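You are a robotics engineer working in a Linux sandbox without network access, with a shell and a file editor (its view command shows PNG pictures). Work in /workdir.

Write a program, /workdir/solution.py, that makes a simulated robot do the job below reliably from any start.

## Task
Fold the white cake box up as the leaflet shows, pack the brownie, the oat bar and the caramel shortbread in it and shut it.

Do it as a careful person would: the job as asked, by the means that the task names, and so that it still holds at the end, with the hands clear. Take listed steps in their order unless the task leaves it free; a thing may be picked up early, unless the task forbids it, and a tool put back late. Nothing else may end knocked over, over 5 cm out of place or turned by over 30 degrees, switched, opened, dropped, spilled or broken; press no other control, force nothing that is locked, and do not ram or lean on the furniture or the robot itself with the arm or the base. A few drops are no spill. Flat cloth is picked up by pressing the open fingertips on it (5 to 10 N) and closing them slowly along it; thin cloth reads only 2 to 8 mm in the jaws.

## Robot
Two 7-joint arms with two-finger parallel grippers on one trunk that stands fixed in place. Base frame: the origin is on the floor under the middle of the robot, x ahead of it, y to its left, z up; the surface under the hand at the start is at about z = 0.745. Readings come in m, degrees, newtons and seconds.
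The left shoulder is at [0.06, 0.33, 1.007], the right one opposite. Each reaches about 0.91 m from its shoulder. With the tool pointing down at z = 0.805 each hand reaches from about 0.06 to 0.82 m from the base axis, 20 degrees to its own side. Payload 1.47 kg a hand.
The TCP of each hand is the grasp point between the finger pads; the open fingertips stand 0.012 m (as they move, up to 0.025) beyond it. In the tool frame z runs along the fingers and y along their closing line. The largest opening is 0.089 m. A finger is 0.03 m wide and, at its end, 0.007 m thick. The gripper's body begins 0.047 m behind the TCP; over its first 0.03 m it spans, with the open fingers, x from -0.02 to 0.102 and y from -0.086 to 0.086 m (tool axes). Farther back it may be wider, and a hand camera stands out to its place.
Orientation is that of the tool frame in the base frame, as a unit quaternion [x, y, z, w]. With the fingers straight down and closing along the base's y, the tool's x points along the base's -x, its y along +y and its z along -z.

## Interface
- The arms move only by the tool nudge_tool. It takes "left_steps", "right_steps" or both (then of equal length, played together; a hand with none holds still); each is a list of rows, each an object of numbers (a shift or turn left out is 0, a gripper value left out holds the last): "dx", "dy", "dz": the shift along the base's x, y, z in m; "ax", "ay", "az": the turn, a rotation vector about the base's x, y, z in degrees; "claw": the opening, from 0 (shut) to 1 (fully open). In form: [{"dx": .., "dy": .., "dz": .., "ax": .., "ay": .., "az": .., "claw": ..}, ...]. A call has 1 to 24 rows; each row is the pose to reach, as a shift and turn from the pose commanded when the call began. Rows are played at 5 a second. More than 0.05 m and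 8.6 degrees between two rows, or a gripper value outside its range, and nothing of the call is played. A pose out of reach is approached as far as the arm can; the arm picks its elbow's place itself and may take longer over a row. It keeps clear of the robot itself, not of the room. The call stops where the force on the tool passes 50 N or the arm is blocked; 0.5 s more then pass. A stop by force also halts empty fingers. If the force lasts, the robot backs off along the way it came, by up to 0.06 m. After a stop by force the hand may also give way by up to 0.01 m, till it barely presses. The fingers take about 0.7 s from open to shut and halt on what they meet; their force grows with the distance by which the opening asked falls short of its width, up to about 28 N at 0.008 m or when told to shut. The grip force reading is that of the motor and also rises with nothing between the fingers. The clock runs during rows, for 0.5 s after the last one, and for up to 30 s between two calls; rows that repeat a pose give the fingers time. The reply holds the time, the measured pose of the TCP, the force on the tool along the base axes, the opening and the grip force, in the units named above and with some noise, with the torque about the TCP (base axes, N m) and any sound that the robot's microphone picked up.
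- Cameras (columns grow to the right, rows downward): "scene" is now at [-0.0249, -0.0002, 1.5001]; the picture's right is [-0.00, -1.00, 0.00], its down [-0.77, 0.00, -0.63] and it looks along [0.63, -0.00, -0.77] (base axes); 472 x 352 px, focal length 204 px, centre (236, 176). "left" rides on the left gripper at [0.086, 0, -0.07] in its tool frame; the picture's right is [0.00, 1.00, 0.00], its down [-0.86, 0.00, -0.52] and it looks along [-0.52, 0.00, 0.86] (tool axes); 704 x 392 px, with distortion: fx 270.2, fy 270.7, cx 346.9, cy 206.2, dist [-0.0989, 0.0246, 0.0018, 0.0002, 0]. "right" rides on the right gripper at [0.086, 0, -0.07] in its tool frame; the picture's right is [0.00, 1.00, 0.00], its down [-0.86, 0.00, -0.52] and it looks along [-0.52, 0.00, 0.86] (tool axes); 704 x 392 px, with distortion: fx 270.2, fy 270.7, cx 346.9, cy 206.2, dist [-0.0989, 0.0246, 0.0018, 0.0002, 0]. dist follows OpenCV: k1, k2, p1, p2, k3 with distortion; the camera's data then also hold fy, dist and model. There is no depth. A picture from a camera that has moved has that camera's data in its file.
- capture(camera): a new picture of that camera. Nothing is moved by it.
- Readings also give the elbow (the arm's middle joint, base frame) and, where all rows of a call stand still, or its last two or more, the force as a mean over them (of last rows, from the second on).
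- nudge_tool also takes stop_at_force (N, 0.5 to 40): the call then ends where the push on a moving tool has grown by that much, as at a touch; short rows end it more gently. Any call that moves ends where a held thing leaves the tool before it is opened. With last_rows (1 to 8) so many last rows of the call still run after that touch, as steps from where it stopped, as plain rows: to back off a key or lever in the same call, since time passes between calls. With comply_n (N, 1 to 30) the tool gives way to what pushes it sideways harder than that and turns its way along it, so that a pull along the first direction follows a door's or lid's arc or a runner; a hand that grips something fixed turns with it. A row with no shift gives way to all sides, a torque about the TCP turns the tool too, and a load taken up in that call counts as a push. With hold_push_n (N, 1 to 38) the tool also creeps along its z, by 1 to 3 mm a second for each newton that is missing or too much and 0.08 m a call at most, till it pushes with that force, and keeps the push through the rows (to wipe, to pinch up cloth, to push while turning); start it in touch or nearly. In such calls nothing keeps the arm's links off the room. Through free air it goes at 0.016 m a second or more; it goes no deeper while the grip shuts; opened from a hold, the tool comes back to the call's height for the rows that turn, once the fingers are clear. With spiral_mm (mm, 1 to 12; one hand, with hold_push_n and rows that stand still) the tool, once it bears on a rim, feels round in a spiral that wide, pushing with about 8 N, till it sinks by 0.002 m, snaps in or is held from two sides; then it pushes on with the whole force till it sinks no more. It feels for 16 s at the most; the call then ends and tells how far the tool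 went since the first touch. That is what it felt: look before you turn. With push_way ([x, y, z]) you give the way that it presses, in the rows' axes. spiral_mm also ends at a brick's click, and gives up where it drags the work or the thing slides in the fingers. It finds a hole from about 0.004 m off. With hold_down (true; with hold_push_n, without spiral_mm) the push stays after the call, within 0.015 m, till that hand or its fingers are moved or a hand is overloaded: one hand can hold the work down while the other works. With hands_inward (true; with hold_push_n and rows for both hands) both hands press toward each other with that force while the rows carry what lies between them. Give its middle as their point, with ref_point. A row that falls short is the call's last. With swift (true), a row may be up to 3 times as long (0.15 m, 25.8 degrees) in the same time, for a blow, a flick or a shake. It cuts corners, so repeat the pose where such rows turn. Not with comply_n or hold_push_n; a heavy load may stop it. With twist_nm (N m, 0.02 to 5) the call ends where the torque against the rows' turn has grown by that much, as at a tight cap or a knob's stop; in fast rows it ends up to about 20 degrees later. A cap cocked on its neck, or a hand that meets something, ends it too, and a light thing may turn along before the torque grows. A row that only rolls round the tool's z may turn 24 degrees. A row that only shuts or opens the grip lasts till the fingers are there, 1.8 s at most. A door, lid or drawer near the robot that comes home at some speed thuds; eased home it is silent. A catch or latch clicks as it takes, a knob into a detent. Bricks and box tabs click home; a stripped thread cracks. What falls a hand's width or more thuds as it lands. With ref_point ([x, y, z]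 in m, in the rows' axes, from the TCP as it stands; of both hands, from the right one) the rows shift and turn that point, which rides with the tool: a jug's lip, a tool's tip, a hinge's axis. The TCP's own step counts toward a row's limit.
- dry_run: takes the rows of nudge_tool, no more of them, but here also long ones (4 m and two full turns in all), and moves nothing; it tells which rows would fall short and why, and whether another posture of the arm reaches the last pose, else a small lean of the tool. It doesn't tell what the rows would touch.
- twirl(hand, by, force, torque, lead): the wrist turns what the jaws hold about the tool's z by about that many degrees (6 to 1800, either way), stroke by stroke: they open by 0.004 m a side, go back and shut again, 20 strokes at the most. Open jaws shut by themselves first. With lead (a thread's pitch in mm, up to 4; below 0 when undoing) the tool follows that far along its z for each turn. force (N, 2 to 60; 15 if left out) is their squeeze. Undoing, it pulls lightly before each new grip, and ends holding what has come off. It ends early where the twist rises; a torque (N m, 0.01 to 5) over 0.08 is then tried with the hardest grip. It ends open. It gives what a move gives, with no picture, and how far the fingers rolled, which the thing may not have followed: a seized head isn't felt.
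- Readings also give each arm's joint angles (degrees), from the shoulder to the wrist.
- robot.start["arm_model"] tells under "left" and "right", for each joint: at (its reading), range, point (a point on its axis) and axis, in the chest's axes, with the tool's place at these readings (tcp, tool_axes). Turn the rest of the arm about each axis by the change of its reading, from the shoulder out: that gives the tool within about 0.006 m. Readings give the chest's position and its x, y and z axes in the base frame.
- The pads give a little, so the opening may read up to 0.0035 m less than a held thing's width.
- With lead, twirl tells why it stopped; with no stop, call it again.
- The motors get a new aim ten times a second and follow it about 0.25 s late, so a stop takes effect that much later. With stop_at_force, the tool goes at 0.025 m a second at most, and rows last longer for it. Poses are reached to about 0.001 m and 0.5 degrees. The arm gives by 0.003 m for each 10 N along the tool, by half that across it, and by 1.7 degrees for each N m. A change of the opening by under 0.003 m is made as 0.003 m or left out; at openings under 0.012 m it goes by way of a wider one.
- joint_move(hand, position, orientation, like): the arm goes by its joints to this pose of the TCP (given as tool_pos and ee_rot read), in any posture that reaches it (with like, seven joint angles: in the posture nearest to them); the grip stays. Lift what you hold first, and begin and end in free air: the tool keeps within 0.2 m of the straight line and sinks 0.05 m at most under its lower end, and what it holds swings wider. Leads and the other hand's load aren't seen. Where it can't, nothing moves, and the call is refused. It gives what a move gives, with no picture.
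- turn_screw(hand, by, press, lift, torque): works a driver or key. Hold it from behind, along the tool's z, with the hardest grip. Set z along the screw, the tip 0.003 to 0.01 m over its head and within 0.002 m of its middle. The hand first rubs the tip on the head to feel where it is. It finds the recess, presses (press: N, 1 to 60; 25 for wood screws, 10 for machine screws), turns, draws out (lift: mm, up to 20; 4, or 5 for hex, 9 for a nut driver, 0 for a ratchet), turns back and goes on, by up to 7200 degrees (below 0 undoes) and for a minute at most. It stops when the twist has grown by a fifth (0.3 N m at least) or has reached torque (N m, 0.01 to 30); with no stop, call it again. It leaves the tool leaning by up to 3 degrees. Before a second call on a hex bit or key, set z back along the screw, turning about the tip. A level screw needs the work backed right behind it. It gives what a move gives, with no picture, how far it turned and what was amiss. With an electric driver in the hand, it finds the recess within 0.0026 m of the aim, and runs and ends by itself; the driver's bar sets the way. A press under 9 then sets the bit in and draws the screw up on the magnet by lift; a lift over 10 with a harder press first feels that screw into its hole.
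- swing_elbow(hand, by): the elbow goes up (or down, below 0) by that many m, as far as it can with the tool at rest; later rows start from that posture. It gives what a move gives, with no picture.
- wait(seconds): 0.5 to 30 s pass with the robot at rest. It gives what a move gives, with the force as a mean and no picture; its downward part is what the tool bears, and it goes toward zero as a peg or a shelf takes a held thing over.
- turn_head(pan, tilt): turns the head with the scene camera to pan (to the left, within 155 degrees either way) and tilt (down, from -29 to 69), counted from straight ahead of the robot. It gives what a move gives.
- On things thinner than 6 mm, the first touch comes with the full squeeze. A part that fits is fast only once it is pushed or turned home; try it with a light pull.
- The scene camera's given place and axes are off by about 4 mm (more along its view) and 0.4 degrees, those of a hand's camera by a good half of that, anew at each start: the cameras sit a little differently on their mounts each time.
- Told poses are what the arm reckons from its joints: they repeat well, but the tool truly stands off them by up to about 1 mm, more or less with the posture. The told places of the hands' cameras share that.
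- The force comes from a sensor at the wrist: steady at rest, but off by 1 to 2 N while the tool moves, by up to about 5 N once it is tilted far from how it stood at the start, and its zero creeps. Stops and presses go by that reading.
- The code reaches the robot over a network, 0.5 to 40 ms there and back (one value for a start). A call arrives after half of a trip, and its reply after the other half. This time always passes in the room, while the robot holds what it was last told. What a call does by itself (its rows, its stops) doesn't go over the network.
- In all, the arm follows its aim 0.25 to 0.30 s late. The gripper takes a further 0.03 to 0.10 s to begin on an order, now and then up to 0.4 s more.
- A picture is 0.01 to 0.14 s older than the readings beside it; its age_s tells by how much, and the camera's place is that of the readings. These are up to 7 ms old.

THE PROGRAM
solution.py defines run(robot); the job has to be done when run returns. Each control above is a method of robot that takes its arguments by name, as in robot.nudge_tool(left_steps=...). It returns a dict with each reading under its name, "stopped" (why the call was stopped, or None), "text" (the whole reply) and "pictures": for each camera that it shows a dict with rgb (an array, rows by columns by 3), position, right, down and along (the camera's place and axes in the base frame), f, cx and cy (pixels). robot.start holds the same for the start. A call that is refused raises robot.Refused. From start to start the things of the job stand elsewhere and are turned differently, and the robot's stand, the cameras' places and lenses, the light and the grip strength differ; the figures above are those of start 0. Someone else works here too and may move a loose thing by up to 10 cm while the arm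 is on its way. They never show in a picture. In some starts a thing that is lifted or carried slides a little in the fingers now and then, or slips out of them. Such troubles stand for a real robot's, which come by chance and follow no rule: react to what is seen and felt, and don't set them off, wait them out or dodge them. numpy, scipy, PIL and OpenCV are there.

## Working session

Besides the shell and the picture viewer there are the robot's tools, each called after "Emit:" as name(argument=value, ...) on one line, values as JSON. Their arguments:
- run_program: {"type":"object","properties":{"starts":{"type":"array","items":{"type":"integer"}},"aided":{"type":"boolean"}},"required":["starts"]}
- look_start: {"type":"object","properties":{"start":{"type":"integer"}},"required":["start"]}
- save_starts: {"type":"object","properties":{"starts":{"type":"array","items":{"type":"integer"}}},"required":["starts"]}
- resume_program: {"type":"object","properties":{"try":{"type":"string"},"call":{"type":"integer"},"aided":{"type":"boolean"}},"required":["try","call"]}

Start 0 reads:
t: 0.0
left_tool_pos: [0.3716, 0.124, 1.0806]
left_ee_rot: [0.0, 1.0, 0.0, 0.0]
left_force: [0.0, 0.0, 0.0]
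left_moment: [0.0, 0.0, 0.0]
left_gripper_width: 0.0888
left_grasp_force: 0.1
left_joint angles: [60.9, -22.3, -22.0, 118.4, -8.3, 82.4, -138.5]
left_elbow: [0.045, 0.3969, 1.297]
right_tool_pos: [0.4306, -0.316, 1.019]
right_ee_rot: [0.0, 1.0, 0.0, 0.0]
right_force: [0.0, 0.0, 0.0]
right_moment: [0.0, 0.0, 0.0]
right_gripper_width: 0.0888
right_grasp_force: 0.0
right_joint angles: [-65.3, -39.2, 52.2, 127.2, 30.3, 80.8, 154.3]
right_elbow: [0.0309, -0.1669, 1.2549]
chest position: [0.0002, 0.0001, 1.0071]
chest axes: [[1.0, 0.0004, 0.0], [-0.0004, 1.0, 0.0], [0.0, 0.0, 1.0]]
head pan, tilt: [-0.1, 50.8]
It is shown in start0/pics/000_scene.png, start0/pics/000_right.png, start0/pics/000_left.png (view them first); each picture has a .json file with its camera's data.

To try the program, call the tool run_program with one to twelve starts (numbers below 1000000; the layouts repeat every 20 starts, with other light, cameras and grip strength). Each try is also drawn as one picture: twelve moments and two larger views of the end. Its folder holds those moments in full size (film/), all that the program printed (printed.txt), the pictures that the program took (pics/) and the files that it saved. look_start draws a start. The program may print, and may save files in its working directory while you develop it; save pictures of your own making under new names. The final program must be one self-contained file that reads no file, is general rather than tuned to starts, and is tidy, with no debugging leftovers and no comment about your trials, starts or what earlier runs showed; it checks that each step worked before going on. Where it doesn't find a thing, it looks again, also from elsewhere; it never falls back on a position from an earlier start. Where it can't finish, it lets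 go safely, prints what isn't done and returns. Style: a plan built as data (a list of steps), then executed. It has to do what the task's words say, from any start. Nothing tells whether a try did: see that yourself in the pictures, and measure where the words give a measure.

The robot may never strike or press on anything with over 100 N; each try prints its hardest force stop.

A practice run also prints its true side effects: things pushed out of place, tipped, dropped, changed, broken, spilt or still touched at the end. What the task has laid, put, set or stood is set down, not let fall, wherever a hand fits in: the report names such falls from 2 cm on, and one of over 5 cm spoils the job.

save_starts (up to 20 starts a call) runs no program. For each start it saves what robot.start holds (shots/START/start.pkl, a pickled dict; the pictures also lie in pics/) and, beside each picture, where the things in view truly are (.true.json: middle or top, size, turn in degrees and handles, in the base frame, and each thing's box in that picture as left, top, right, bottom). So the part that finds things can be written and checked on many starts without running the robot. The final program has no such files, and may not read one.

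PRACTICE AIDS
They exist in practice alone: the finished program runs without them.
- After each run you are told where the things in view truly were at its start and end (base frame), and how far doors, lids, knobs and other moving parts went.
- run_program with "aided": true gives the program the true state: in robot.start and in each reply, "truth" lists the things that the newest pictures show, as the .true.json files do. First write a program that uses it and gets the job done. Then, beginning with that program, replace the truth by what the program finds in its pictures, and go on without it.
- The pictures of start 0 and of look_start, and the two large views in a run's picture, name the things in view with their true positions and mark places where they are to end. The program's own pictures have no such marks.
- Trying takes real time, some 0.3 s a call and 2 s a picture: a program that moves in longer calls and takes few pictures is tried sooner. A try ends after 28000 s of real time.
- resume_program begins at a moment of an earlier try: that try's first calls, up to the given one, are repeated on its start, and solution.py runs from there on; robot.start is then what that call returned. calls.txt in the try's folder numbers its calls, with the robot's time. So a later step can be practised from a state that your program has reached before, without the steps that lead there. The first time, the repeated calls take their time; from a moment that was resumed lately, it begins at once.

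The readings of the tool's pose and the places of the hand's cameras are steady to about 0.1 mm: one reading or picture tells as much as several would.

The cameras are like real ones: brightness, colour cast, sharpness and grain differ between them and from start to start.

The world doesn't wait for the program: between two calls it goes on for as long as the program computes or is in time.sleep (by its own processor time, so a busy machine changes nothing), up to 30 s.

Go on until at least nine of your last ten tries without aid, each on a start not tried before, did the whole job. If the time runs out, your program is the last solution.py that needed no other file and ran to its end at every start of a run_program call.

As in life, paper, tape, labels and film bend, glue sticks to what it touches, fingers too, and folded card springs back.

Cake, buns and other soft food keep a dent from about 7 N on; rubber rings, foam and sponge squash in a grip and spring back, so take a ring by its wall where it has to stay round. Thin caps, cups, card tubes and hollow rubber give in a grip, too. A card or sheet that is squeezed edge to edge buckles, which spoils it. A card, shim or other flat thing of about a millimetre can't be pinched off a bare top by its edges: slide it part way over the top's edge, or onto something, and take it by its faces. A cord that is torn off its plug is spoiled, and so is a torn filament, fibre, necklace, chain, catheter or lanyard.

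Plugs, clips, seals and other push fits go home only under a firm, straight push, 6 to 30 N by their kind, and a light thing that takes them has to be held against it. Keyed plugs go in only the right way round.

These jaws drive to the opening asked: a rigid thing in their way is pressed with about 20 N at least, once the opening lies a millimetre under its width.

```bash
cd /workdir; ls -laR . | head -50; cat start0/pics/*.json; nproc; free -g; python3 --version
```

```text
.:
total 16
drwxr-xr-x  4 agent agent 4096 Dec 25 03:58 .
drwxr-xr-x 22 root  root  4096 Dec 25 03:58 ..
drwxr-xr-x  2 agent agent 4096 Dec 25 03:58 pics
drwxr-xr-x  3 agent agent 4096 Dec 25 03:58 start0

./pics:
total 8
drwxr-xr-x 2 agent agent 4096 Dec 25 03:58 .
drwxr-xr-x 4 agent agent 4096 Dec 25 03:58 ..

./start0:
total 12
drwxr-xr-x 3 agent agent 4096 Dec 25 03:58 .
drwxr-xr-x 4 agent agent 4096 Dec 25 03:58 ..
drwxr-xr-x 2 agent agent 4096 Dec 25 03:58 pics

./start0/pics:
total 1020
drwxr-xr-x 2 agent agent   4096 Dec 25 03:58 .
drwxr-xr-x 3 agent agent   4096 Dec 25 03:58 ..
-rw-r--r-- 1 agent agent    272 Jan  1  1970 000_left.json
-rw-r--r-- 1 agent agent 431609 Jan  1  1970 000_left.png
-rw-r--r-- 1 agent agent    274 Jan  1  1970 000_right.json
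-rw-r--r-- 1 agent agent 361990 Jan  1  1970 000_right.png
-rw-r--r-- 1 agent agent    198 Jan  1  1970 000_scene.json
-rw-r--r-- 1 agent agent 221659 Jan  1  1970 000_scene.png
{"position": [0.2856, 0.1232, 1.1523], "right": [-0.0026, 1.0, 0.0003], "down": [0.8558, 0.002, 0.5173], "along": [0.5173, 0.0015, -0.8558], "f": 270.2, "cx": 346.9, "cy": 206.2, "fy": 270.7, "dist": [-0.0989, 0.0246, 0.0018, 0.0002, 0], "model": "radial", "age_s": 0.026}{"position": [0.3454, -0.3158, 1.0889], "right": [-0.0022, 1.0, 0.0003], "down": [0.8559, 0.0017, 0.5172], "along": [0.5172, 0.0015, -0.8559], "f": 270.2, "cx": 346.9, "cy": 206.2, "fy": 270.7, "dist": [-0.0989, 0.0246, 0.0018, 0.0002, 0], "model": "radial", "age_s": 0.042}{"position": [-0.0249, -0.0002, 1.5001], "right": [-0.0022, -1.0, 0.0], "down": [-0.7746, 0.0017, -0.6324], "along": [0.6324, -0.0014, -0.7746], "f": 204.2, "cx": 236.0, "cy": 176.0, "age_s": 0.041}2
               total        used        free      shared  buff/cache   available
Mem:               3           0           3           0           0           3
Swap:              0           0           0
Python 3.13.15
```

View /workdir/start0/pics/000_scene.png

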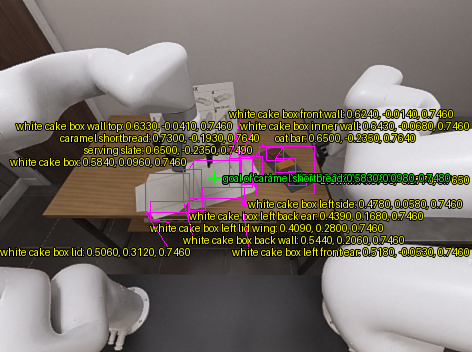

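View /workdir/start0/pics/000_right.png

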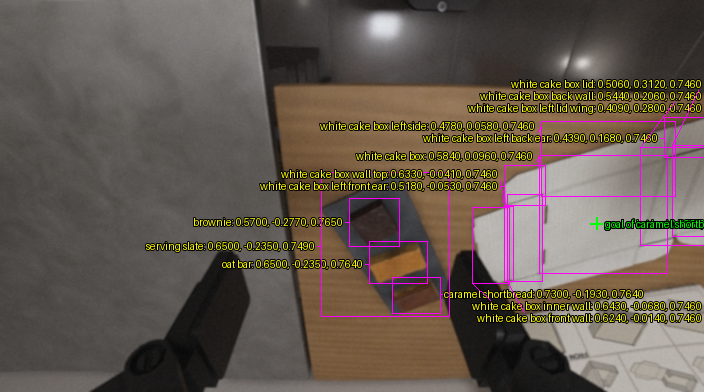

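View /workdir/start0/pics/000_left.png

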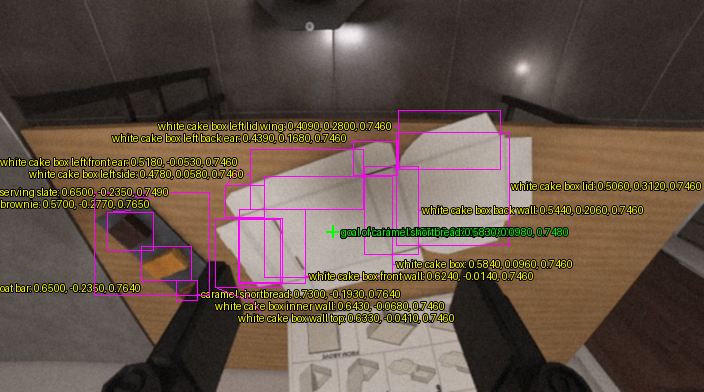

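Emit:
save_starts(starts=[0,1,2,3,4,5,6,7,8,9,10,11,12,13,14,15,16,17,18,19])

```text
shots/0: start.pkl, pics/000_scene.true.json, pics/000_right.true.json, pics/000_left.true.json
shots/1: start.pkl, pics/000_scene.true.json, pics/000_right.true.json, pics/000_left.true.json
shots/2: start.pkl, pics/000_scene.true.json, pics/000_right.true.json, pics/000_left.true.json
shots/3: start.pkl, pics/000_scene.true.json, pics/000_right.true.json, pics/000_left.true.json
shots/4: start.pkl, pics/000_scene.true.json, pics/000_right.true.json, pics/000_left.true.json
shots/5: start.pkl, pics/000_scene.true.json, pics/000_right.true.json, pics/000_left.true.json
shots/6: start.pkl, pics/000_scene.true.json, pics/000_right.true.json, pics/000_left.true.json
shots/7: start.pkl, pics/000_scene.true.json, pics/000_right.true.json, pics/000_left.true.json
shots/8: start.pkl, pics/000_scene.true.json, pics/000_right.true.json, pics/000_left.true.json
shots/9: start.pkl, pics/000_scene.true.json, pics/000_right.true.json, pics/000_left.true.json
shots/10: start.pkl, pics/000_scene.true.json, pics/000_right.true.json, pics/000_left.true.json
shots/11: start.pkl, pics/000_scene.true.json, pics/000_right.true.json, pics/000_left.true.json
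shots/12: start.pkl, pics/000_scene.true.json, pics/000_right.true.json, pics/000_left.true.json
shots/13: start.pkl, pics/000_scene.true.json, pics/000_right.true.json, pics/000_left.true.json
shots/14: start.pkl, pics/000_scene.true.json, pics/000_right.true.json, pics/000_left.true.json
shots/15: start.pkl, pics/000_scene.true.json, pics/000_right.true.json, pics/000_left.true.json
shots/16: start.pkl, pics/000_scene.true.json, pics/000_right.true.json, pics/000_left.true.json
shots/17: start.pkl, pics/000_scene.true.json, pics/000_right.true.json, pics/000_left.true.json
shots/18: start.pkl, pics/000_scene.true.json, pics/000_right.true.json, pics/000_left.true.json
shots/19: start.pkl, pics/000_scene.true.json, pics/000_right.true.json, pics/000_left.true.json
```

```bash
cd /workdir; ls -R shots/0; cat shots/0/pics/000_left.true.json; echo; python3 -c "
import pickle
d=pickle.load(open('shots/0/start.pkl','rb'))
for k,v in d.items():
    if k=='pictures':
        for c,p in v.items(): print(c,{a:(b if a!='rgb' else b.shape) for a,b in p.items()})
    else: print(k,v)
"
```

```text
shots/0:
pics
start.pkl

shots/0/pics:
000_left.json
000_left.png
000_left.true.json
000_right.json
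000_right.png
000_right.true.json
000_scene.json
000_scene.png
000_scene.true.json
{"time_s": 0.0, "things": [{"name": "white cake box", "centre": [0.584, 0.096, 0.746], "size": [0.173, 0.183, 0.003], "yaw": 20.0, "tilt": 0, "foot_top_z": [0.745, 0.748], "box": [264, 176, 392, 277]}, {"name": "brownie", "centre": [0.57, -0.277, 0.765], "size": [0.055, 0.055, 0.024], "yaw": -58.0, "tilt": 0, "foot_top_z": [0.753, 0.777], "box": [107, 212, 153, 250]}, {"name": "white cake box inside", "top": [0.583, 0.098, 0.748], "size": [0.146, 0.146], "yaw": 20.0}, {"name": "oat bar", "centre": [0.65, -0.235, 0.764], "size": [0.085, 0.045, 0.022], "yaw": -65.0, "tilt": 0, "foot_top_z": [0.753, 0.775], "box": [141, 246, 191, 280]}, {"name": "caramel shortbread", "centre": [0.73, -0.193, 0.764], "size": [0.072, 0.042, 0.022], "yaw": -60.0, "tilt": 0, "foot_top_z": [0.753, 0.775], "box": [176, 280, 197, 300]}, {"name": "white cake box left back ear", "centre": [0.439, 0.168, 0.746], "handles": [[0.441, 0.192, 0.746]], "moves": "turns", "axis": [0.94, 0.34, 0.0], "pivot": [0.448, 0.141, 0.746], "now": 0.0, "shut_open": [90.0, 0.0], "box": [353, 141, 397, 175]}, {"name": "white cake box left side", "centre": [0.478, 0.058, 0.746], "moves": "turns", "axis": [-0.34, 0.94, 0.0], "pivot": [0.502, 0.067, 0.746], "now": 0.0, "shut_open": [90.0, 0.0], "box": [250, 149, 363, 209]}, {"name": "serving slate", "centre": [0.65, -0.235, 0.749], "size": [0.125, 0.28, 0.008], "yaw": -62.0, "tilt": 0, "foot_top_z": [0.745, 0.753], "box": [94, 192, 209, 295]}, {"name": "white cake box left lid wing", "centre": [0.409, 0.28, 0.746], "handles": [[0.391, 0.286, 0.746]], "moves": "turns", "axis": [-0.34, 0.94, 0.0], "pivot": [0.429, 0.284, 0.746], "now": 0.0, "shut_open": [90.0, 0.0], "box": [398, 110, 500, 169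]}, {"name": "white cake box back wall", "centre": [0.544, 0.206, 0.746], "moves": "turns", "axis": [0.94, 0.34, 0.0], "pivot": [0.553, 0.182, 0.746], "now": -0.0, "shut_open": [90.0, 0.0], "box": [364, 166, 418, 254]}, {"name": "white cake box left front ear", "centre": [0.518, -0.053, 0.746], "handles": [[0.536, -0.07, 0.746]], "moves": "turns", "axis": [-0.94, -0.34, 0.0], "pivot": [0.508, -0.025, 0.746], "now": -0.0, "shut_open": [90.0, 0.0], "box": [225, 185, 264, 217]}, {"name": "white cake box lid", "centre": [0.506, 0.312, 0.746], "moves": "turns", "axis": [0.94, 0.34, 0.0], "pivot": [0.535, 0.23, 0.746], "now": 0.0, "shut_open": [90.0, 0.0], "box": [396, 132, 509, 245]}, {"name": "white cake box inner wall", "centre": [0.643, -0.068, 0.746], "handles": [[0.649, -0.084, 0.746]], "moves": "turns", "axis": [-0.94, -0.34, 0.0], "pivot": [0.635, -0.044, 0.746], "now": 0.0, "shut_open": [90.0, 0.0], "box": [215, 219, 280, 287]}, {"name": "white cake box wall top", "centre": [0.633, -0.041, 0.746], "moves": "turns", "axis": [-0.94, -0.34, 0.0], "pivot": [0.632, -0.038, 0.746], "now": -0.0, "shut_open": [90.0, 0.0], "box": [238, 218, 282, 282]}, {"name": "white cake box front wall", "centre": [0.624, -0.014, 0.746], "moves": "turns", "axis": [-0.94, -0.34, 0.0], "pivot": [0.615, 0.01, 0.746], "now": -0.0, "shut_open": [90.0, 0.0], "box": [239, 209, 305, 283]}]}
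stopped None
text t: 0.0
left_tool_pos: [0.3716, 0.124, 1.0806]
left_ee_rot: [0.0, 1.0, 0.0, 0.0]
left_force: [0.0, 0.0, 0.0]
left_moment: [0.0, 0.0, 0.0]
left_gripper_width: 0.0888
left_grasp_force: 0.1
left_joint angles: [60.9, -22.3, -22.0, 118.4, -8.3, 82.4, -138.5]
left_elbow: [0.045, 0.3969, 1.297]
right_tool_pos: [0.4306, -0.316, 1.019]
right_ee_rot: [0.0, 1.0, 0.0, 0.0]
right_force: [0.0, 0.0, 0.0]
right_moment: [0.0, 0.0, 0.0]
right_gripper_width: 0.0888
right_grasp_force: 0.0
right_joint angles: [-65.3, -39.2, 52.2, 127.2, 30.3, 80.8, 154.3]
right_elbow: [0.0309, -0.1669, 1.2549]
chest position: [0.0002, 0.0001, 1.0071]
chest axes: [[1.0, 0.0004, 0.0], [-0.0004, 1.0, 0.0], [0.0, 0.0, 1.0]]
head pan, tilt: [-0.1, 50.8]
t 0.0
left_tool_pos [0.3716, 0.124, 1.0806]
left_ee_rot [0.0, 1.0, 0.0, 0.0]
left_force [0.0, 0.0, 0.0]
left_moment [0.0, 0.0, 0.0]
left_gripper_width 0.0888
left_grasp_force 0.1
left_joint angles [60.9, -22.3, -22.0, 118.4, -8.3, 82.4, -138.5]
left_elbow [0.045, 0.3969, 1.297]
right_tool_pos [0.4306, -0.316, 1.019]
right_ee_rot [0.0, 1.0, 0.0, 0.0]
right_force [0.0, 0.0, 0.0]
right_moment [0.0, 0.0, 0.0]
right_gripper_width 0.0888
right_grasp_force 0.0
right_joint angles [-65.3, -39.2, 52.2, 127.2, 30.3, 80.8, 154.3]
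right_elbow [0.0309, -0.1669, 1.2549]
chest position [0.0002, 0.0001, 1.0071]
chest axes [[1.0, 0.0004, 0.0], [-0.0004, 1.0, 0.0], [0.0, 0.0, 1.0]]
head pan, tilt [-0.1, 50.8]
scene {'position': array([-2.4900e-02, -2.0000e-04,  1.5001e+00]), 'right': array([-0.0022, -1.    ,  0.    ]), 'down': array([-0.7746,  0.0017, -0.6324]), 'along': array([ 0.6324, -0.0014, -0.7746]), 'f': 204.2, 'cx': 236.0, 'cy': 176.0, 'age_s': 0.041, 'rgb': (352, 472, 3)}
right {'position': array([ 0.3454, -0.3158,  1.0889]), 'right': array([-2.2e-03,  1.0e+00,  3.0e-04]), 'down': array([0.8559, 0.0017, 0.5172]), 'along': array([ 0.5172,  0.0015, -0.8559]), 'f': 270.2, 'cx': 346.9, 'cy': 206.2, 'fy': 270.7, 'dist': array([-0.0989,  0.0246,  0.0018,  0.0002,  0.    ]), 'model': 'radial', 'age_s': 0.042, 'rgb': (392, 704, 3)}
left {'position': array([0.2856, 0.1232, 1.1523]), 'right': array([-2.6e-03,  1.0e+00,  3.0e-04]), 'down': array([0.8558, 0.002 , 0.5173]), 'along': array([ 0.5173,  0.0015, -0.8558]), 'f': 270.2, 'cx': 346.9, 'cy': 206.2, 'fy': 270.7, 'dist': array([-0.0989,  0.0246,  0.0018,  0.0002,  0.    ]), 'model': 'radial', 'age_s': 0.026, 'rgb': (392, 704, 3)}
arm_model {'left': {'at': [60.91, -22.26, -22.05, 118.43, -8.25, 82.41, -138.52], 'range': [[-175.0, 175.0], [-116.0, 118.0], [-175.0, 175.0], [-3.0, 181.0], [-175.0, 175.0], [-95.0, 178.0], [-175.0, 175.0]], 'point': [[0.06, 0.33, 0.0], [0.06, 0.33, 0.0], [0.006, 0.427, 0.2712], [0.0452, 0.3972, 0.2896], [0.3145, 0.174, 0.3205], [0.3145, 0.174, 0.3205], [0.3715, 0.1237, 0.2235]], 'axis': [[0.0, 0.0, -1.0], [0.8739, 0.4861, 0.0], [0.1841, -0.331, -0.9255], [0.6411, 0.7542, -0.1422], [-0.7428, 0.6564, 0.1319], [0.6622, 0.7494, 0.0001], [-0.0003, 0.0001, 1.0]], 'slides': [False, False, False, False, False, False, False], 'tcp':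 [0.3715, 0.1237, 0.0737], 'tool_axes': [[-1.0, -0.0002, -0.0003], [-0.0002, 1.0, -0.0001], [0.0003, -0.0001, -1.0]]}, 'right': {'at': [-65.29, -39.15, 52.17, 127.18, 30.34, 80.78, 154.32], 'range': [[-175.0, 175.0], [-116.0, 118.0], [-175.0, 175.0], [-3.0, 181.0], [-175.0, 175.0], [-95.0, 178.0], [-175.0, 175.0]], 'point': [[0.06, -0.33, 0.0], [0.06, -0.33, 0.0], [-0.0173, -0.1619, 0.2272], [0.0308, -0.1673, 0.2475], [0.3621, -0.2832, 0.2587], [0.3621, -0.2832, 0.2587], [0.4306, -0.3161, 0.1617]], 'axis': [[0.0, 0.0, 1.0], [0.9084, 0.4181, 0.0], [-0.264, 0.5736, 0.7755], [0.3011, 0.8128, -0.4987], [0.8896, -0.4278, -0.1601], [0.4334, 0.9012, 0.0], [0.0001, -0.0001, -1.0]], 'slides': [False, False, False, False, False, False, False], 'tcp': [0.4306, -0.3161, 0.0119], 'tool_axes': [[-1.0, 0.0001, -0.0001], [0.0001, 1.0, -0.0001], [0.0001, -0.0001, -1.0]]}}
```

View /workdir/shots/0/pics/000_left.png

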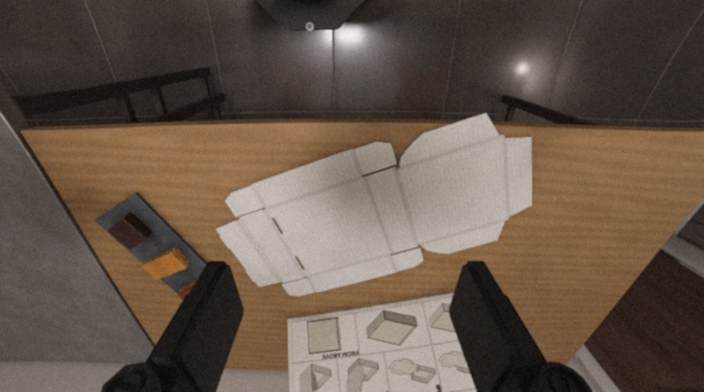

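View /workdir/shots/0/pics/000_scene.png

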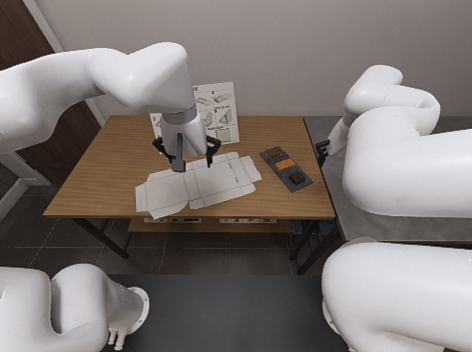

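```bash
cd /workdir; mkdir -p view; cat > tools_sheet.py <<'E'
import sys, numpy as np, cv2
def sheet(files, out, cols, scale=1.0, labels=None):
    ims=[cv2.imread(f) if isinstance(f,str) else f for f in files]
    ims=[cv2.resize(i,None,fx=scale,fy=scale,interpolation=cv2.INTER_AREA if scale<1 else cv2.INTER_CUBIC) for i in ims]
    h=max(i.shape[0] for i in ims); w=max(i.shape[1] for i in ims)
    rows=(len(ims)+cols-1)//cols
    S=np.zeros((rows*h,cols*w,3),np.uint8)
    for k,i in enumerate(ims):
        r,c=divmod(k,cols); S[r*h:r*h+i.shape[0],c*w:c*w+i.shape[1]]=i
        cv2.putText(S,str(labels[k] if labels else k),(c*w+4,r*h+16),0,0.5,(0,255,255),1)
    cv2.imwrite(out,S)
E
python3 -c "
from tools_sheet import *
sheet([cv2.imread(f'shots/{i}/pics/000_scene.png')[40:270,40:440] for i in range(20)],'view/all.png',4)
import json
for i in range(20):
    T={}
    for c in ['scene','left','right']:
        for t in json.load(open(f'shots/{i}/pics/000_{c}.true.json'))['things']: T[t['name']]=t
    print(i,[(n[:9],t.get('centre'),t.get('size'),t.get('yaw')) for n,t in T.items() if 'size' in t and 'inside' not in n])
"
```

```text
0 [('white cak', [0.584, 0.096, 0.746], [0.173, 0.183, 0.003], 20.0), ('brownie', [0.57, -0.277, 0.765], [0.055, 0.055, 0.024], -58.0), ('oat bar', [0.65, -0.235, 0.764], [0.085, 0.045, 0.022], -65.0), ('caramel s', [0.73, -0.193, 0.764], [0.072, 0.042, 0.022], -60.0), ('serving s', [0.65, -0.235, 0.749], [0.125, 0.28, 0.008], -62.0)]
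1 [('white cak', [0.571, 0.164, 0.746], [0.173, 0.183, 0.003], -14.0), ('brownie', [0.643, -0.114, 0.765], [0.055, 0.055, 0.024], 159.0), ('oat bar', [0.605, -0.196, 0.764], [0.085, 0.045, 0.022], 152.0), ('caramel s', [0.567, -0.278, 0.764], [0.072, 0.042, 0.022], 157.0), ('serving s', [0.605, -0.196, 0.749], [0.125, 0.28, 0.008], 155.0)]
2 [('white cak', [0.518, 0.152, 0.746], [0.173, 0.183, 0.003], -1.0), ('brownie', [0.614, -0.191, 0.765], [0.055, 0.055, 0.024], 131.0), ('oat bar', [0.542, -0.245, 0.764], [0.085, 0.045, 0.022], 124.0), ('caramel s', [0.469, -0.298, 0.764], [0.072, 0.042, 0.022], 129.0), ('serving s', [0.542, -0.245, 0.749], [0.125, 0.28, 0.008], 127.0)]
3 [('white cak', [0.443, 0.097, 0.746], [0.173, 0.183, 0.003], 36.0), ('brownie', [0.623, -0.229, 0.765], [0.055, 0.055, 0.024], 77.0), ('oat bar', [0.537, -0.203, 0.764], [0.085, 0.045, 0.022], 70.0), ('caramel s', [0.451, -0.178, 0.764], [0.072, 0.042, 0.022], 75.0), ('serving s', [0.537, -0.203, 0.749], [0.125, 0.28, 0.008], 73.0)]
4 [('white cak', [0.561, 0.169, 0.746], [0.173, 0.183, 0.003], 14.0), ('brownie', [0.553, -0.327, 0.765], [0.055, 0.055, 0.024], -3.0), ('oat bar', [0.565, -0.238, 0.764], [0.085, 0.045, 0.022], -10.0), ('caramel s', [0.577, -0.149, 0.764], [0.072, 0.042, 0.022], -5.0), ('serving s', [0.565, -0.238, 0.749], [0.125, 0.28, 0.008], -7.0)]
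5 [('white cak', [0.513, 0.194, 0.746], [0.173, 0.183, 0.003], -4.0), ('brownie', [0.553, -0.257, 0.765], [0.055, 0.055, 0.024], 11.0), ('oat bar', [0.543, -0.167, 0.764], [0.085, 0.045, 0.022], 4.0), ('caramel s', [0.532, -0.078, 0.764], [0.072, 0.042, 0.022], 9.0), ('serving s', [0.543, -0.167, 0.749], [0.125, 0.28, 0.008], 7.0)]
6 [('white cak', [0.463, 0.082, 0.746], [0.173, 0.183, 0.003], 8.0), ('brownie', [0.655, -0.241, 0.765], [0.055, 0.055, 0.024], -70.0), ('oat bar', [0.742, -0.217, 0.764], [0.085, 0.045, 0.022], -77.0), ('caramel s', [0.828, -0.193, 0.764], [0.072, 0.042, 0.022], -72.0)]
7 [('white cak', [0.448, 0.197, 0.746], [0.173, 0.183, 0.003], -15.0), ('brownie', [0.566, -0.061, 0.765], [0.055, 0.055, 0.024], -164.0), ('oat bar', [0.585, -0.149, 0.764], [0.085, 0.045, 0.022], -171.0), ('caramel s', [0.604, -0.237, 0.764], [0.072, 0.042, 0.022], -166.0), ('serving s', [0.585, -0.149, 0.749], [0.125, 0.28, 0.008], -168.0)]
8 [('white cak', [0.456, 0.067, 0.746], [0.173, 0.183, 0.003], 45.0), ('brownie', [0.434, -0.2, 0.765], [0.055, 0.055, 0.024], -140.0), ('oat bar', [0.487, -0.273, 0.764], [0.085, 0.045, 0.022], -147.0), ('caramel s', [0.54, -0.345, 0.764], [0.072, 0.042, 0.022], -142.0), ('serving s', [0.487, -0.273, 0.749], [0.125, 0.28, 0.008], -144.0)]
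9 [('white cak', [0.45, 0.085, 0.746], [0.173, 0.183, 0.003], 1.0), ('brownie', [0.52, -0.225, 0.765], [0.055, 0.055, 0.024], -96.0), ('oat bar', [0.609, -0.241, 0.764], [0.085, 0.045, 0.022], -103.0), ('caramel s', [0.697, -0.258, 0.764], [0.072, 0.042, 0.022], -98.0), ('serving s', [0.609, -0.241, 0.749], [0.125, 0.28, 0.008], -100.0)]
10 [('white cak', [0.496, -0.081, 0.746], [0.173, 0.183, 0.003], 4.0), ('brownie', [0.831, -0.34, 0.765], [0.055, 0.055, 0.024], 86.0), ('oat bar', [0.742, -0.327, 0.764], [0.085, 0.045, 0.022], 79.0), ('caramel s', [0.653, -0.314, 0.764], [0.072, 0.042, 0.022], 84.0)]
11 [('white cak', [0.521, 0.221, 0.746], [0.173, 0.183, 0.003], -7.0), ('brownie', [0.682, -0.188, 0.765], [0.055, 0.055, 0.024], 55.0), ('oat bar', [0.611, -0.132, 0.764], [0.085, 0.045, 0.022], 48.0), ('caramel s', [0.541, -0.075, 0.764], [0.072, 0.042, 0.022], 53.0)]
12 [('white cak', [0.493, 0.122, 0.746], [0.173, 0.183, 0.003], 7.0), ('brownie', [0.394, -0.374, 0.765], [0.055, 0.055, 0.024], -8.0), ('oat bar', [0.412, -0.286, 0.764], [0.085, 0.045, 0.022], -15.0), ('caramel s', [0.43, -0.198, 0.764], [0.072, 0.042, 0.022], -10.0), ('serving s', [0.412, -0.286, 0.749], [0.125, 0.28, 0.008], -12.0), ('cake box ', [0.736, 0.197, 0.878], [0.42, 0.193, 0.265], -87.0)]
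13 [('white cak', [0.467, 0.101, 0.746], [0.173, 0.183, 0.003], 11.0), ('brownie', [0.746, -0.17, 0.765], [0.055, 0.055, 0.024], 98.0), ('oat bar', [0.657, -0.177, 0.764], [0.085, 0.045, 0.022], 91.0), ('caramel s', [0.567, -0.183, 0.764], [0.072, 0.042, 0.022], 96.0), ('serving s', [0.657, -0.177, 0.749], [0.125, 0.28, 0.008], 94.0)]
14 [('white cak', [0.442, 0.145, 0.746], [0.173, 0.183, 0.003], 1.0), ('brownie', [0.635, -0.179, 0.765], [0.055, 0.055, 0.024], -31.0), ('oat bar', [0.687, -0.105, 0.764], [0.085, 0.045, 0.022], -38.0), ('caramel s', [0.738, -0.031, 0.764], [0.072, 0.042, 0.022], -33.0)]
15 [('white cak', [0.495, 0.09, 0.746], [0.173, 0.183, 0.003], -15.0), ('brownie', [0.773, -0.32, 0.765], [0.055, 0.055, 0.024], 43.0), ('oat bar', [0.716, -0.251, 0.764], [0.085, 0.045, 0.022], 36.0), ('caramel s', [0.659, -0.181, 0.764], [0.072, 0.042, 0.022], 41.0)]
16 [('white cak', [0.509, 0.02, 0.746], [0.173, 0.183, 0.003], 9.0), ('brownie', [0.789, -0.193, 0.765], [0.055, 0.055, 0.024], 158.0), ('oat bar', [0.749, -0.273, 0.764], [0.085, 0.045, 0.022], 151.0), ('caramel s', [0.709, -0.354, 0.764], [0.072, 0.042, 0.022], 156.0)]
17 [('white cak', [0.475, 0.294, 0.746], [0.173, 0.183, 0.003], -2.0), ('brownie', [0.709, -0.081, 0.765], [0.055, 0.055, 0.024], 134.0), ('oat bar', [0.64, -0.139, 0.764], [0.085, 0.045, 0.022], 127.0), ('caramel s', [0.571, -0.196, 0.764], [0.072, 0.042, 0.022], 132.0), ('serving s', [0.64, -0.139, 0.749], [0.125, 0.28, 0.008], 130.0)]
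18 [('white cak', [0.53, 0.135, 0.746], [0.173, 0.183, 0.003], 11.0), ('brownie', [0.585, -0.178, 0.765], [0.055, 0.055, 0.024], -158.0), ('oat bar', [0.613, -0.264, 0.764], [0.085, 0.045, 0.022], -165.0), ('caramel s', [0.641, -0.349, 0.764], [0.072, 0.042, 0.022], -160.0), ('serving s', [0.613, -0.264, 0.749], [0.125, 0.28, 0.008], -162.0)]
19 [('white cak', [0.459, 0.223, 0.746], [0.173, 0.183, 0.003], 4.0), ('brownie', [0.45, -0.25, 0.765], [0.055, 0.055, 0.024], 9.0), ('oat bar', [0.442, -0.16, 0.764], [0.085, 0.045, 0.022], 2.0), ('caramel s', [0.435, -0.07, 0.764], [0.072, 0.042, 0.022], 7.0), ('serving s', [0.442, -0.16, 0.749], [0.125, 0.28, 0.008], 5.0)]
```

View /workdir/view/all.png

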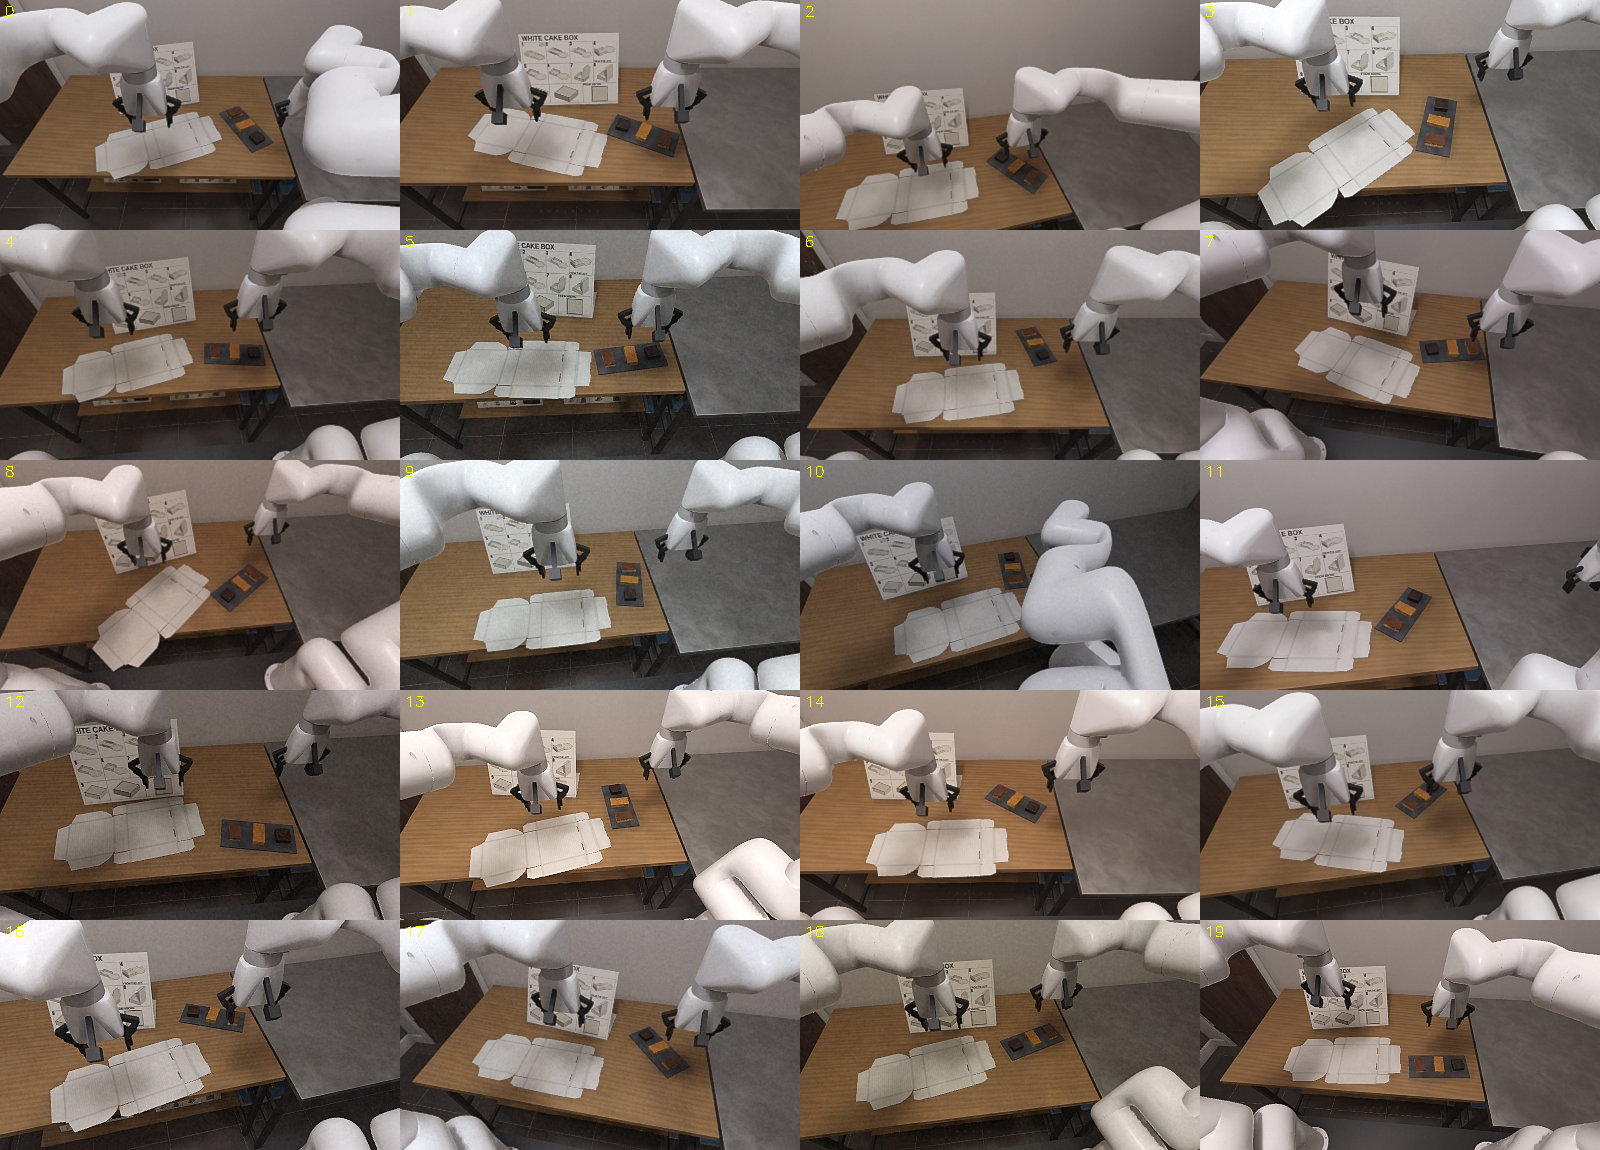

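```bash
cd /workdir; cat > solution.py <<'E'
import numpy as np
from scipy.spatial.transform import Rotation as R

def goto(robot, st, hand, pos, rot, claw=None):
    p0=np.array(st[hand+'_tool_pos']); r0=R.from_quat(st[hand+'_ee_rot'])
    d=np.array(pos)-p0; rv=(rot*r0.inv()).as_rotvec(degrees=True)
    n=int(max(np.linalg.norm(d)/0.04,np.linalg.norm(rv)/8,1))+1
    rows=[]
    for i in range(1,n+1):
        f=i/n
        r=dict(dx=d[0]*f,dy=d[1]*f,dz=d[2]*f,ax=rv[0]*f,ay=rv[1]*f,az=rv[2]*f)
        if claw is not None: r['claw']=claw
        rows.append({k:float(v) for k,v in r.items()})
    st=robot.nudge_tool(**{hand+'_steps':rows})
    print(st['text']); print(list(st.keys()), list(st['pictures'].keys()))
    return st
def run(robot):
    st=robot.start
    print([m for m in dir(robot) if not m.startswith('_')])
    for t in st['truth']: print(t)
    down=R.from_quat([0,1,0,0])
    # camera looks toward +x, 20 deg down
    tilt=R.from_euler('y',-50,degrees=True)*down
    st=goto(robot,st,'left',[0.62,0.22,1.0],tilt)
    robot.capture(camera='left')
    st=goto(robot,st,'left',[0.68,0.27,1.0],tilt)
    robot.capture(camera='left')
    st=goto(robot,st,'left',[0.68,0.07,1.0],tilt)
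    c=robot.capture(camera='left')
    print(c['text'],list(c.keys()))
    for t in c['truth']: print(t)
    st=goto(robot,st,'left',[0.60,0.16,1.0],down)
    c=robot.capture(camera='left')
    for t in c['truth']: print(t)
    st=goto(robot,st,'left',[0.60,0.16,0.9],R.from_euler('y',25,degrees=True)*down,claw=0)
    c=robot.capture(camera='left')
    c=robot.capture(camera='scene')
E
```

```text
(no output)
```

Emit:
run_program(starts=[1], aided=true)

```text
start 1: the program ran to its end; ended at 11 s after 11 calls; force stops 0; side effects: none; picture: runs/002_start1/film.png
truly, at the start (base frame, m): white cake box middle [0.571, 0.164, 0.746], turned -14.0 degrees; brownie middle [0.643, -0.114, 0.765], turned 159.0 degrees; white cake box inside top [0.572, 0.166, 0.748], turned -14.0 degrees; oat bar middle [0.605, -0.196, 0.764], turned 152.0 degrees; caramel shortbread middle [0.567, -0.278, 0.764], turned 157.0 degrees; white cake box left side middle [0.463, 0.192, 0.746], turned to 0.0 degrees (shut 90.0, open 0.0); white cake box left back ear middle [0.492, 0.305, 0.746], turned to 0.0 degrees (shut 90.0, open 0.0); white cake box left front ear middle [0.434, 0.078, 0.746], turned to -0.0 degrees (shut 90.0, open 0.0); serving slate middle [0.605, -0.196, 0.749], turned 155.0 degrees; white cake box inner wall middle [0.528, -0.005, 0.746], turned to 0.0 degrees (shut 90.0, open 0.0); white cake box front wall middle [0.542, 0.051, 0.746], turned to -0.0 degrees (shut 90.0, open 0.0); white cake box back wall middle [0.601, 0.278, 0.746], turned to -0.0 degrees (shut 90.0, open 0.0); white cake box wall top middle [0.535, 0.023, 0.746], turned to -0.0 degrees (shut 90.0, open 0.0); white cake box left lid wing middle [0.531, 0.415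, 0.746], turned to 0.0 degrees (shut 90.0, open 0.0); white cake box right side middle [0.68, 0.136, 0.746], turned to 0.0 degrees (shut 90.0, open 0.0); white cake box lid middle [0.628, 0.386, 0.746], turned to 0.0 degrees (shut 90.0, open 0.0)
truly, at the end (base frame, m): white cake box middle [0.571, 0.164, 0.746], turned -14.0 degrees; brownie middle [0.643, -0.114, 0.765], turned 159.0 degrees; white cake box inside top [0.572, 0.166, 0.748], turned -14.0 degrees; oat bar middle [0.605, -0.196, 0.764], turned 152.0 degrees; caramel shortbread middle [0.567, -0.278, 0.764], turned 157.0 degrees; white cake box right side middle [0.68, 0.136, 0.746], turned to 0.0 degrees (shut 90.0, open 0.0); white cake box back wall middle [0.601, 0.278, 0.746], turned to -0.0 degrees (shut 90.0, open 0.0); white cake box front wall middle [0.542, 0.051, 0.746], turned to -0.0 degrees (shut 90.0, open 0.0); white cake box right back ear middle [0.709, 0.25, 0.746], turned to 0.0 degrees (shut 90.0, open 0.0); white cake box left side middle [0.463, 0.192, 0.746], turned to 0.0 degrees (shut 90.0, open 0.0); white cake box right front ear middle [0.651, 0.023, 0.746], turned to -0.0 degrees (shut 90.0, open 0.0); white cake box wall top middle [0.535, 0.023, 0.746], turned to -0.0 degrees (shut 90.0, open 0.0); white cake box inner wall middle [0.528, -0.005, 0.746], turned to 0.0 degrees (shut 90.0, open 0.0); white cake box left back ear middle [0.492, 0.305, 0.746], turned to 0.0 degrees (shut 90.0, open 0.0); white cake box left front ear middle [0.434, 0.078, 0.746], turned to -0.0 degrees (shut 90.0, open 0.0); white cake box lid middle [0.628, 0.386, 0.746], turned to 0.0 degrees (shut 90.0, open 0.0)
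truly, parts that move: white cake box left side turns from 90 (shut) to 0 (open) degrees: 0 at the start, 0 to 0 on the way, 0 at the end; white cake box left back ear turns from 90 (shut) to 0 (open) degrees: 0 at the start, 0 to 0 on the way, 0 at the end; white cake box left front ear turns from 90 (shut) to 0 (open) degrees: -0 at the start, -0 to -0 on the way, -0 at the end; white cake box inner wall turns from 90 (shut) to 0 (open) degrees: 0 at the start, 0 to 0 on the way, 0 at the end; white cake box front wall turns from 90 (shut) to 0 (open) degrees: -0 at the start, -0 to -0 on the way, -0 at the end; white cake box back wall turns from 90 (shut) to 0 (open) degrees: -0 at the start, -0 to -0 on the way, -0 at the end; white cake box wall top turns from 90 (shut) to 0 (open) degrees: -0 at the start, -0 to -0 on the way, -0 at the end; white cake box left lid wing turns from 90 (shut) to 0 (open) degrees: 0 at the start, 0 to 0 on the way, 0 at the end
 0.0, 'shut_open': [90.0, 0.0]}
{'name': 'white cake box right front ear', 'centre': [0.651, 0.023, 0.746], 'handles': [[0.641, 0.002, 0.746]], 'moves': 'turns', 'axis': [-0.97, 0.25, 0.0], 'pivot': [0.659, 0.051, 0.746], 'now': -0.0, 'shut_open': [90.0, 0.0]}
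{'name': 'white cake box wall top', 'centre': [0.535, 0.023, 0.746], 'moves': 'turns', 'axis': [-0.97, 0.25, 0.0], 'pivot': [0.536, 0.026, 0.746], 'now': -0.0, 'shut_open': [90.0, 0.0]}
{'name': 'white cake box inner wall', 'centre': [0.528, -0.005, 0.746], 'handles': [[0.524, -0.021, 0.746]], 'moves': 'turns', 'axis': [-0.97, 0.25, 0.0], 'pivot': [0.534, 0.02, 0.746], 'now': 0.0, 'shut_open': [90.0, 0.0]}
{'name': 'white cake box left back ear', 'centre': [0.492, 0.305, 0.746], 'handles': [[0.507, 0.324, 0.746]], 'moves': 'turns', 'axis': [0.97, -0.25, 0.0], 'pivot': [0.484, 0.278, 0.746], 'now': 0.0, 'shut_open': [90.0, 0.0]}
{'name': 'white cake box left front ear', 'centre': [0.434, 0.078, 0.746], 'handles': [[0.438, 0.054, 0.746]], 'moves': 'turns', 'axis': [-0.97, 0.25, 0.0], 'pivot': [0.44, 0.107, 0.746], 'now': -0.0, 'shut_open': [90.0, 0.0]}
{'name': 'cake box leaflet', 'centre': [0.882, 0.111, 0.878], 'size': [0.42, 0.193, 0.265], 'yaw': -88.0, 'tilt': 0, 'foot_top_z': [0.745, 1.01]}
t: 11.2
left_tool_pos: [0.6006, 0.1601, 0.9002]
left_ee_rot: [0.0, 0.976, 0.0, -0.217]
left_force: [-0.2, 0.3, -0.2]
left_moment: [-0.02, -0.02, 0.02]
left_gripper_width: 0.0
left_grasp_force: 22.2
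left_joint angles: [9.8, 46.3, 8.7, 59.7, 1.0, 98.5, -162.9]
left_elbow: [0.303, 0.2799, 1.1719]
right_tool_pos: [0.4254, -0.1838, 1.0508]
right_ee_rot: [0.001, 1.0, 0.001, 0.002]
right_force: [0.0, 0.1, -0.2]
right_moment: [-0.02, 0.0, 0.0]
right_gripper_width: 0.0888
right_grasp_force: 0.0
right_joint angles: [82.8, -28.4, -48.9, 119.5, -21.4, 80.6, -138.8]
right_elbow: [0.0859, -0.4429, 1.2811]
left joints allow a turn about the tool's z of: [20.0, -360.0]
chest position: [-0.0001, 0.0001, 1.0071]
chest axes: [[1.0, 0.0, 0.0], [0.0, 1.0, 0.0], [0.0, 0.0, 1.0]]
head pan, tilt: [-0.2, 50.9]
['stopped', 'text', 't', 'left_tool_pos', 'left_ee_rot', 'left_force', 'left_moment', 'left_gripper_width', 'left_grasp_force', 'left_joint angles', 'left_elbow', 'right_tool_pos', 'right_ee_rot', 'right_force', 'right_moment', 'right_gripper_width', 'right_grasp_force', 'right_joint angles', 'right_elbow', "left joints allow a turn about the tool's z of", 'chest position', 'chest axes', 'head pan, tilt', 'truth', 'pictures'] []
```

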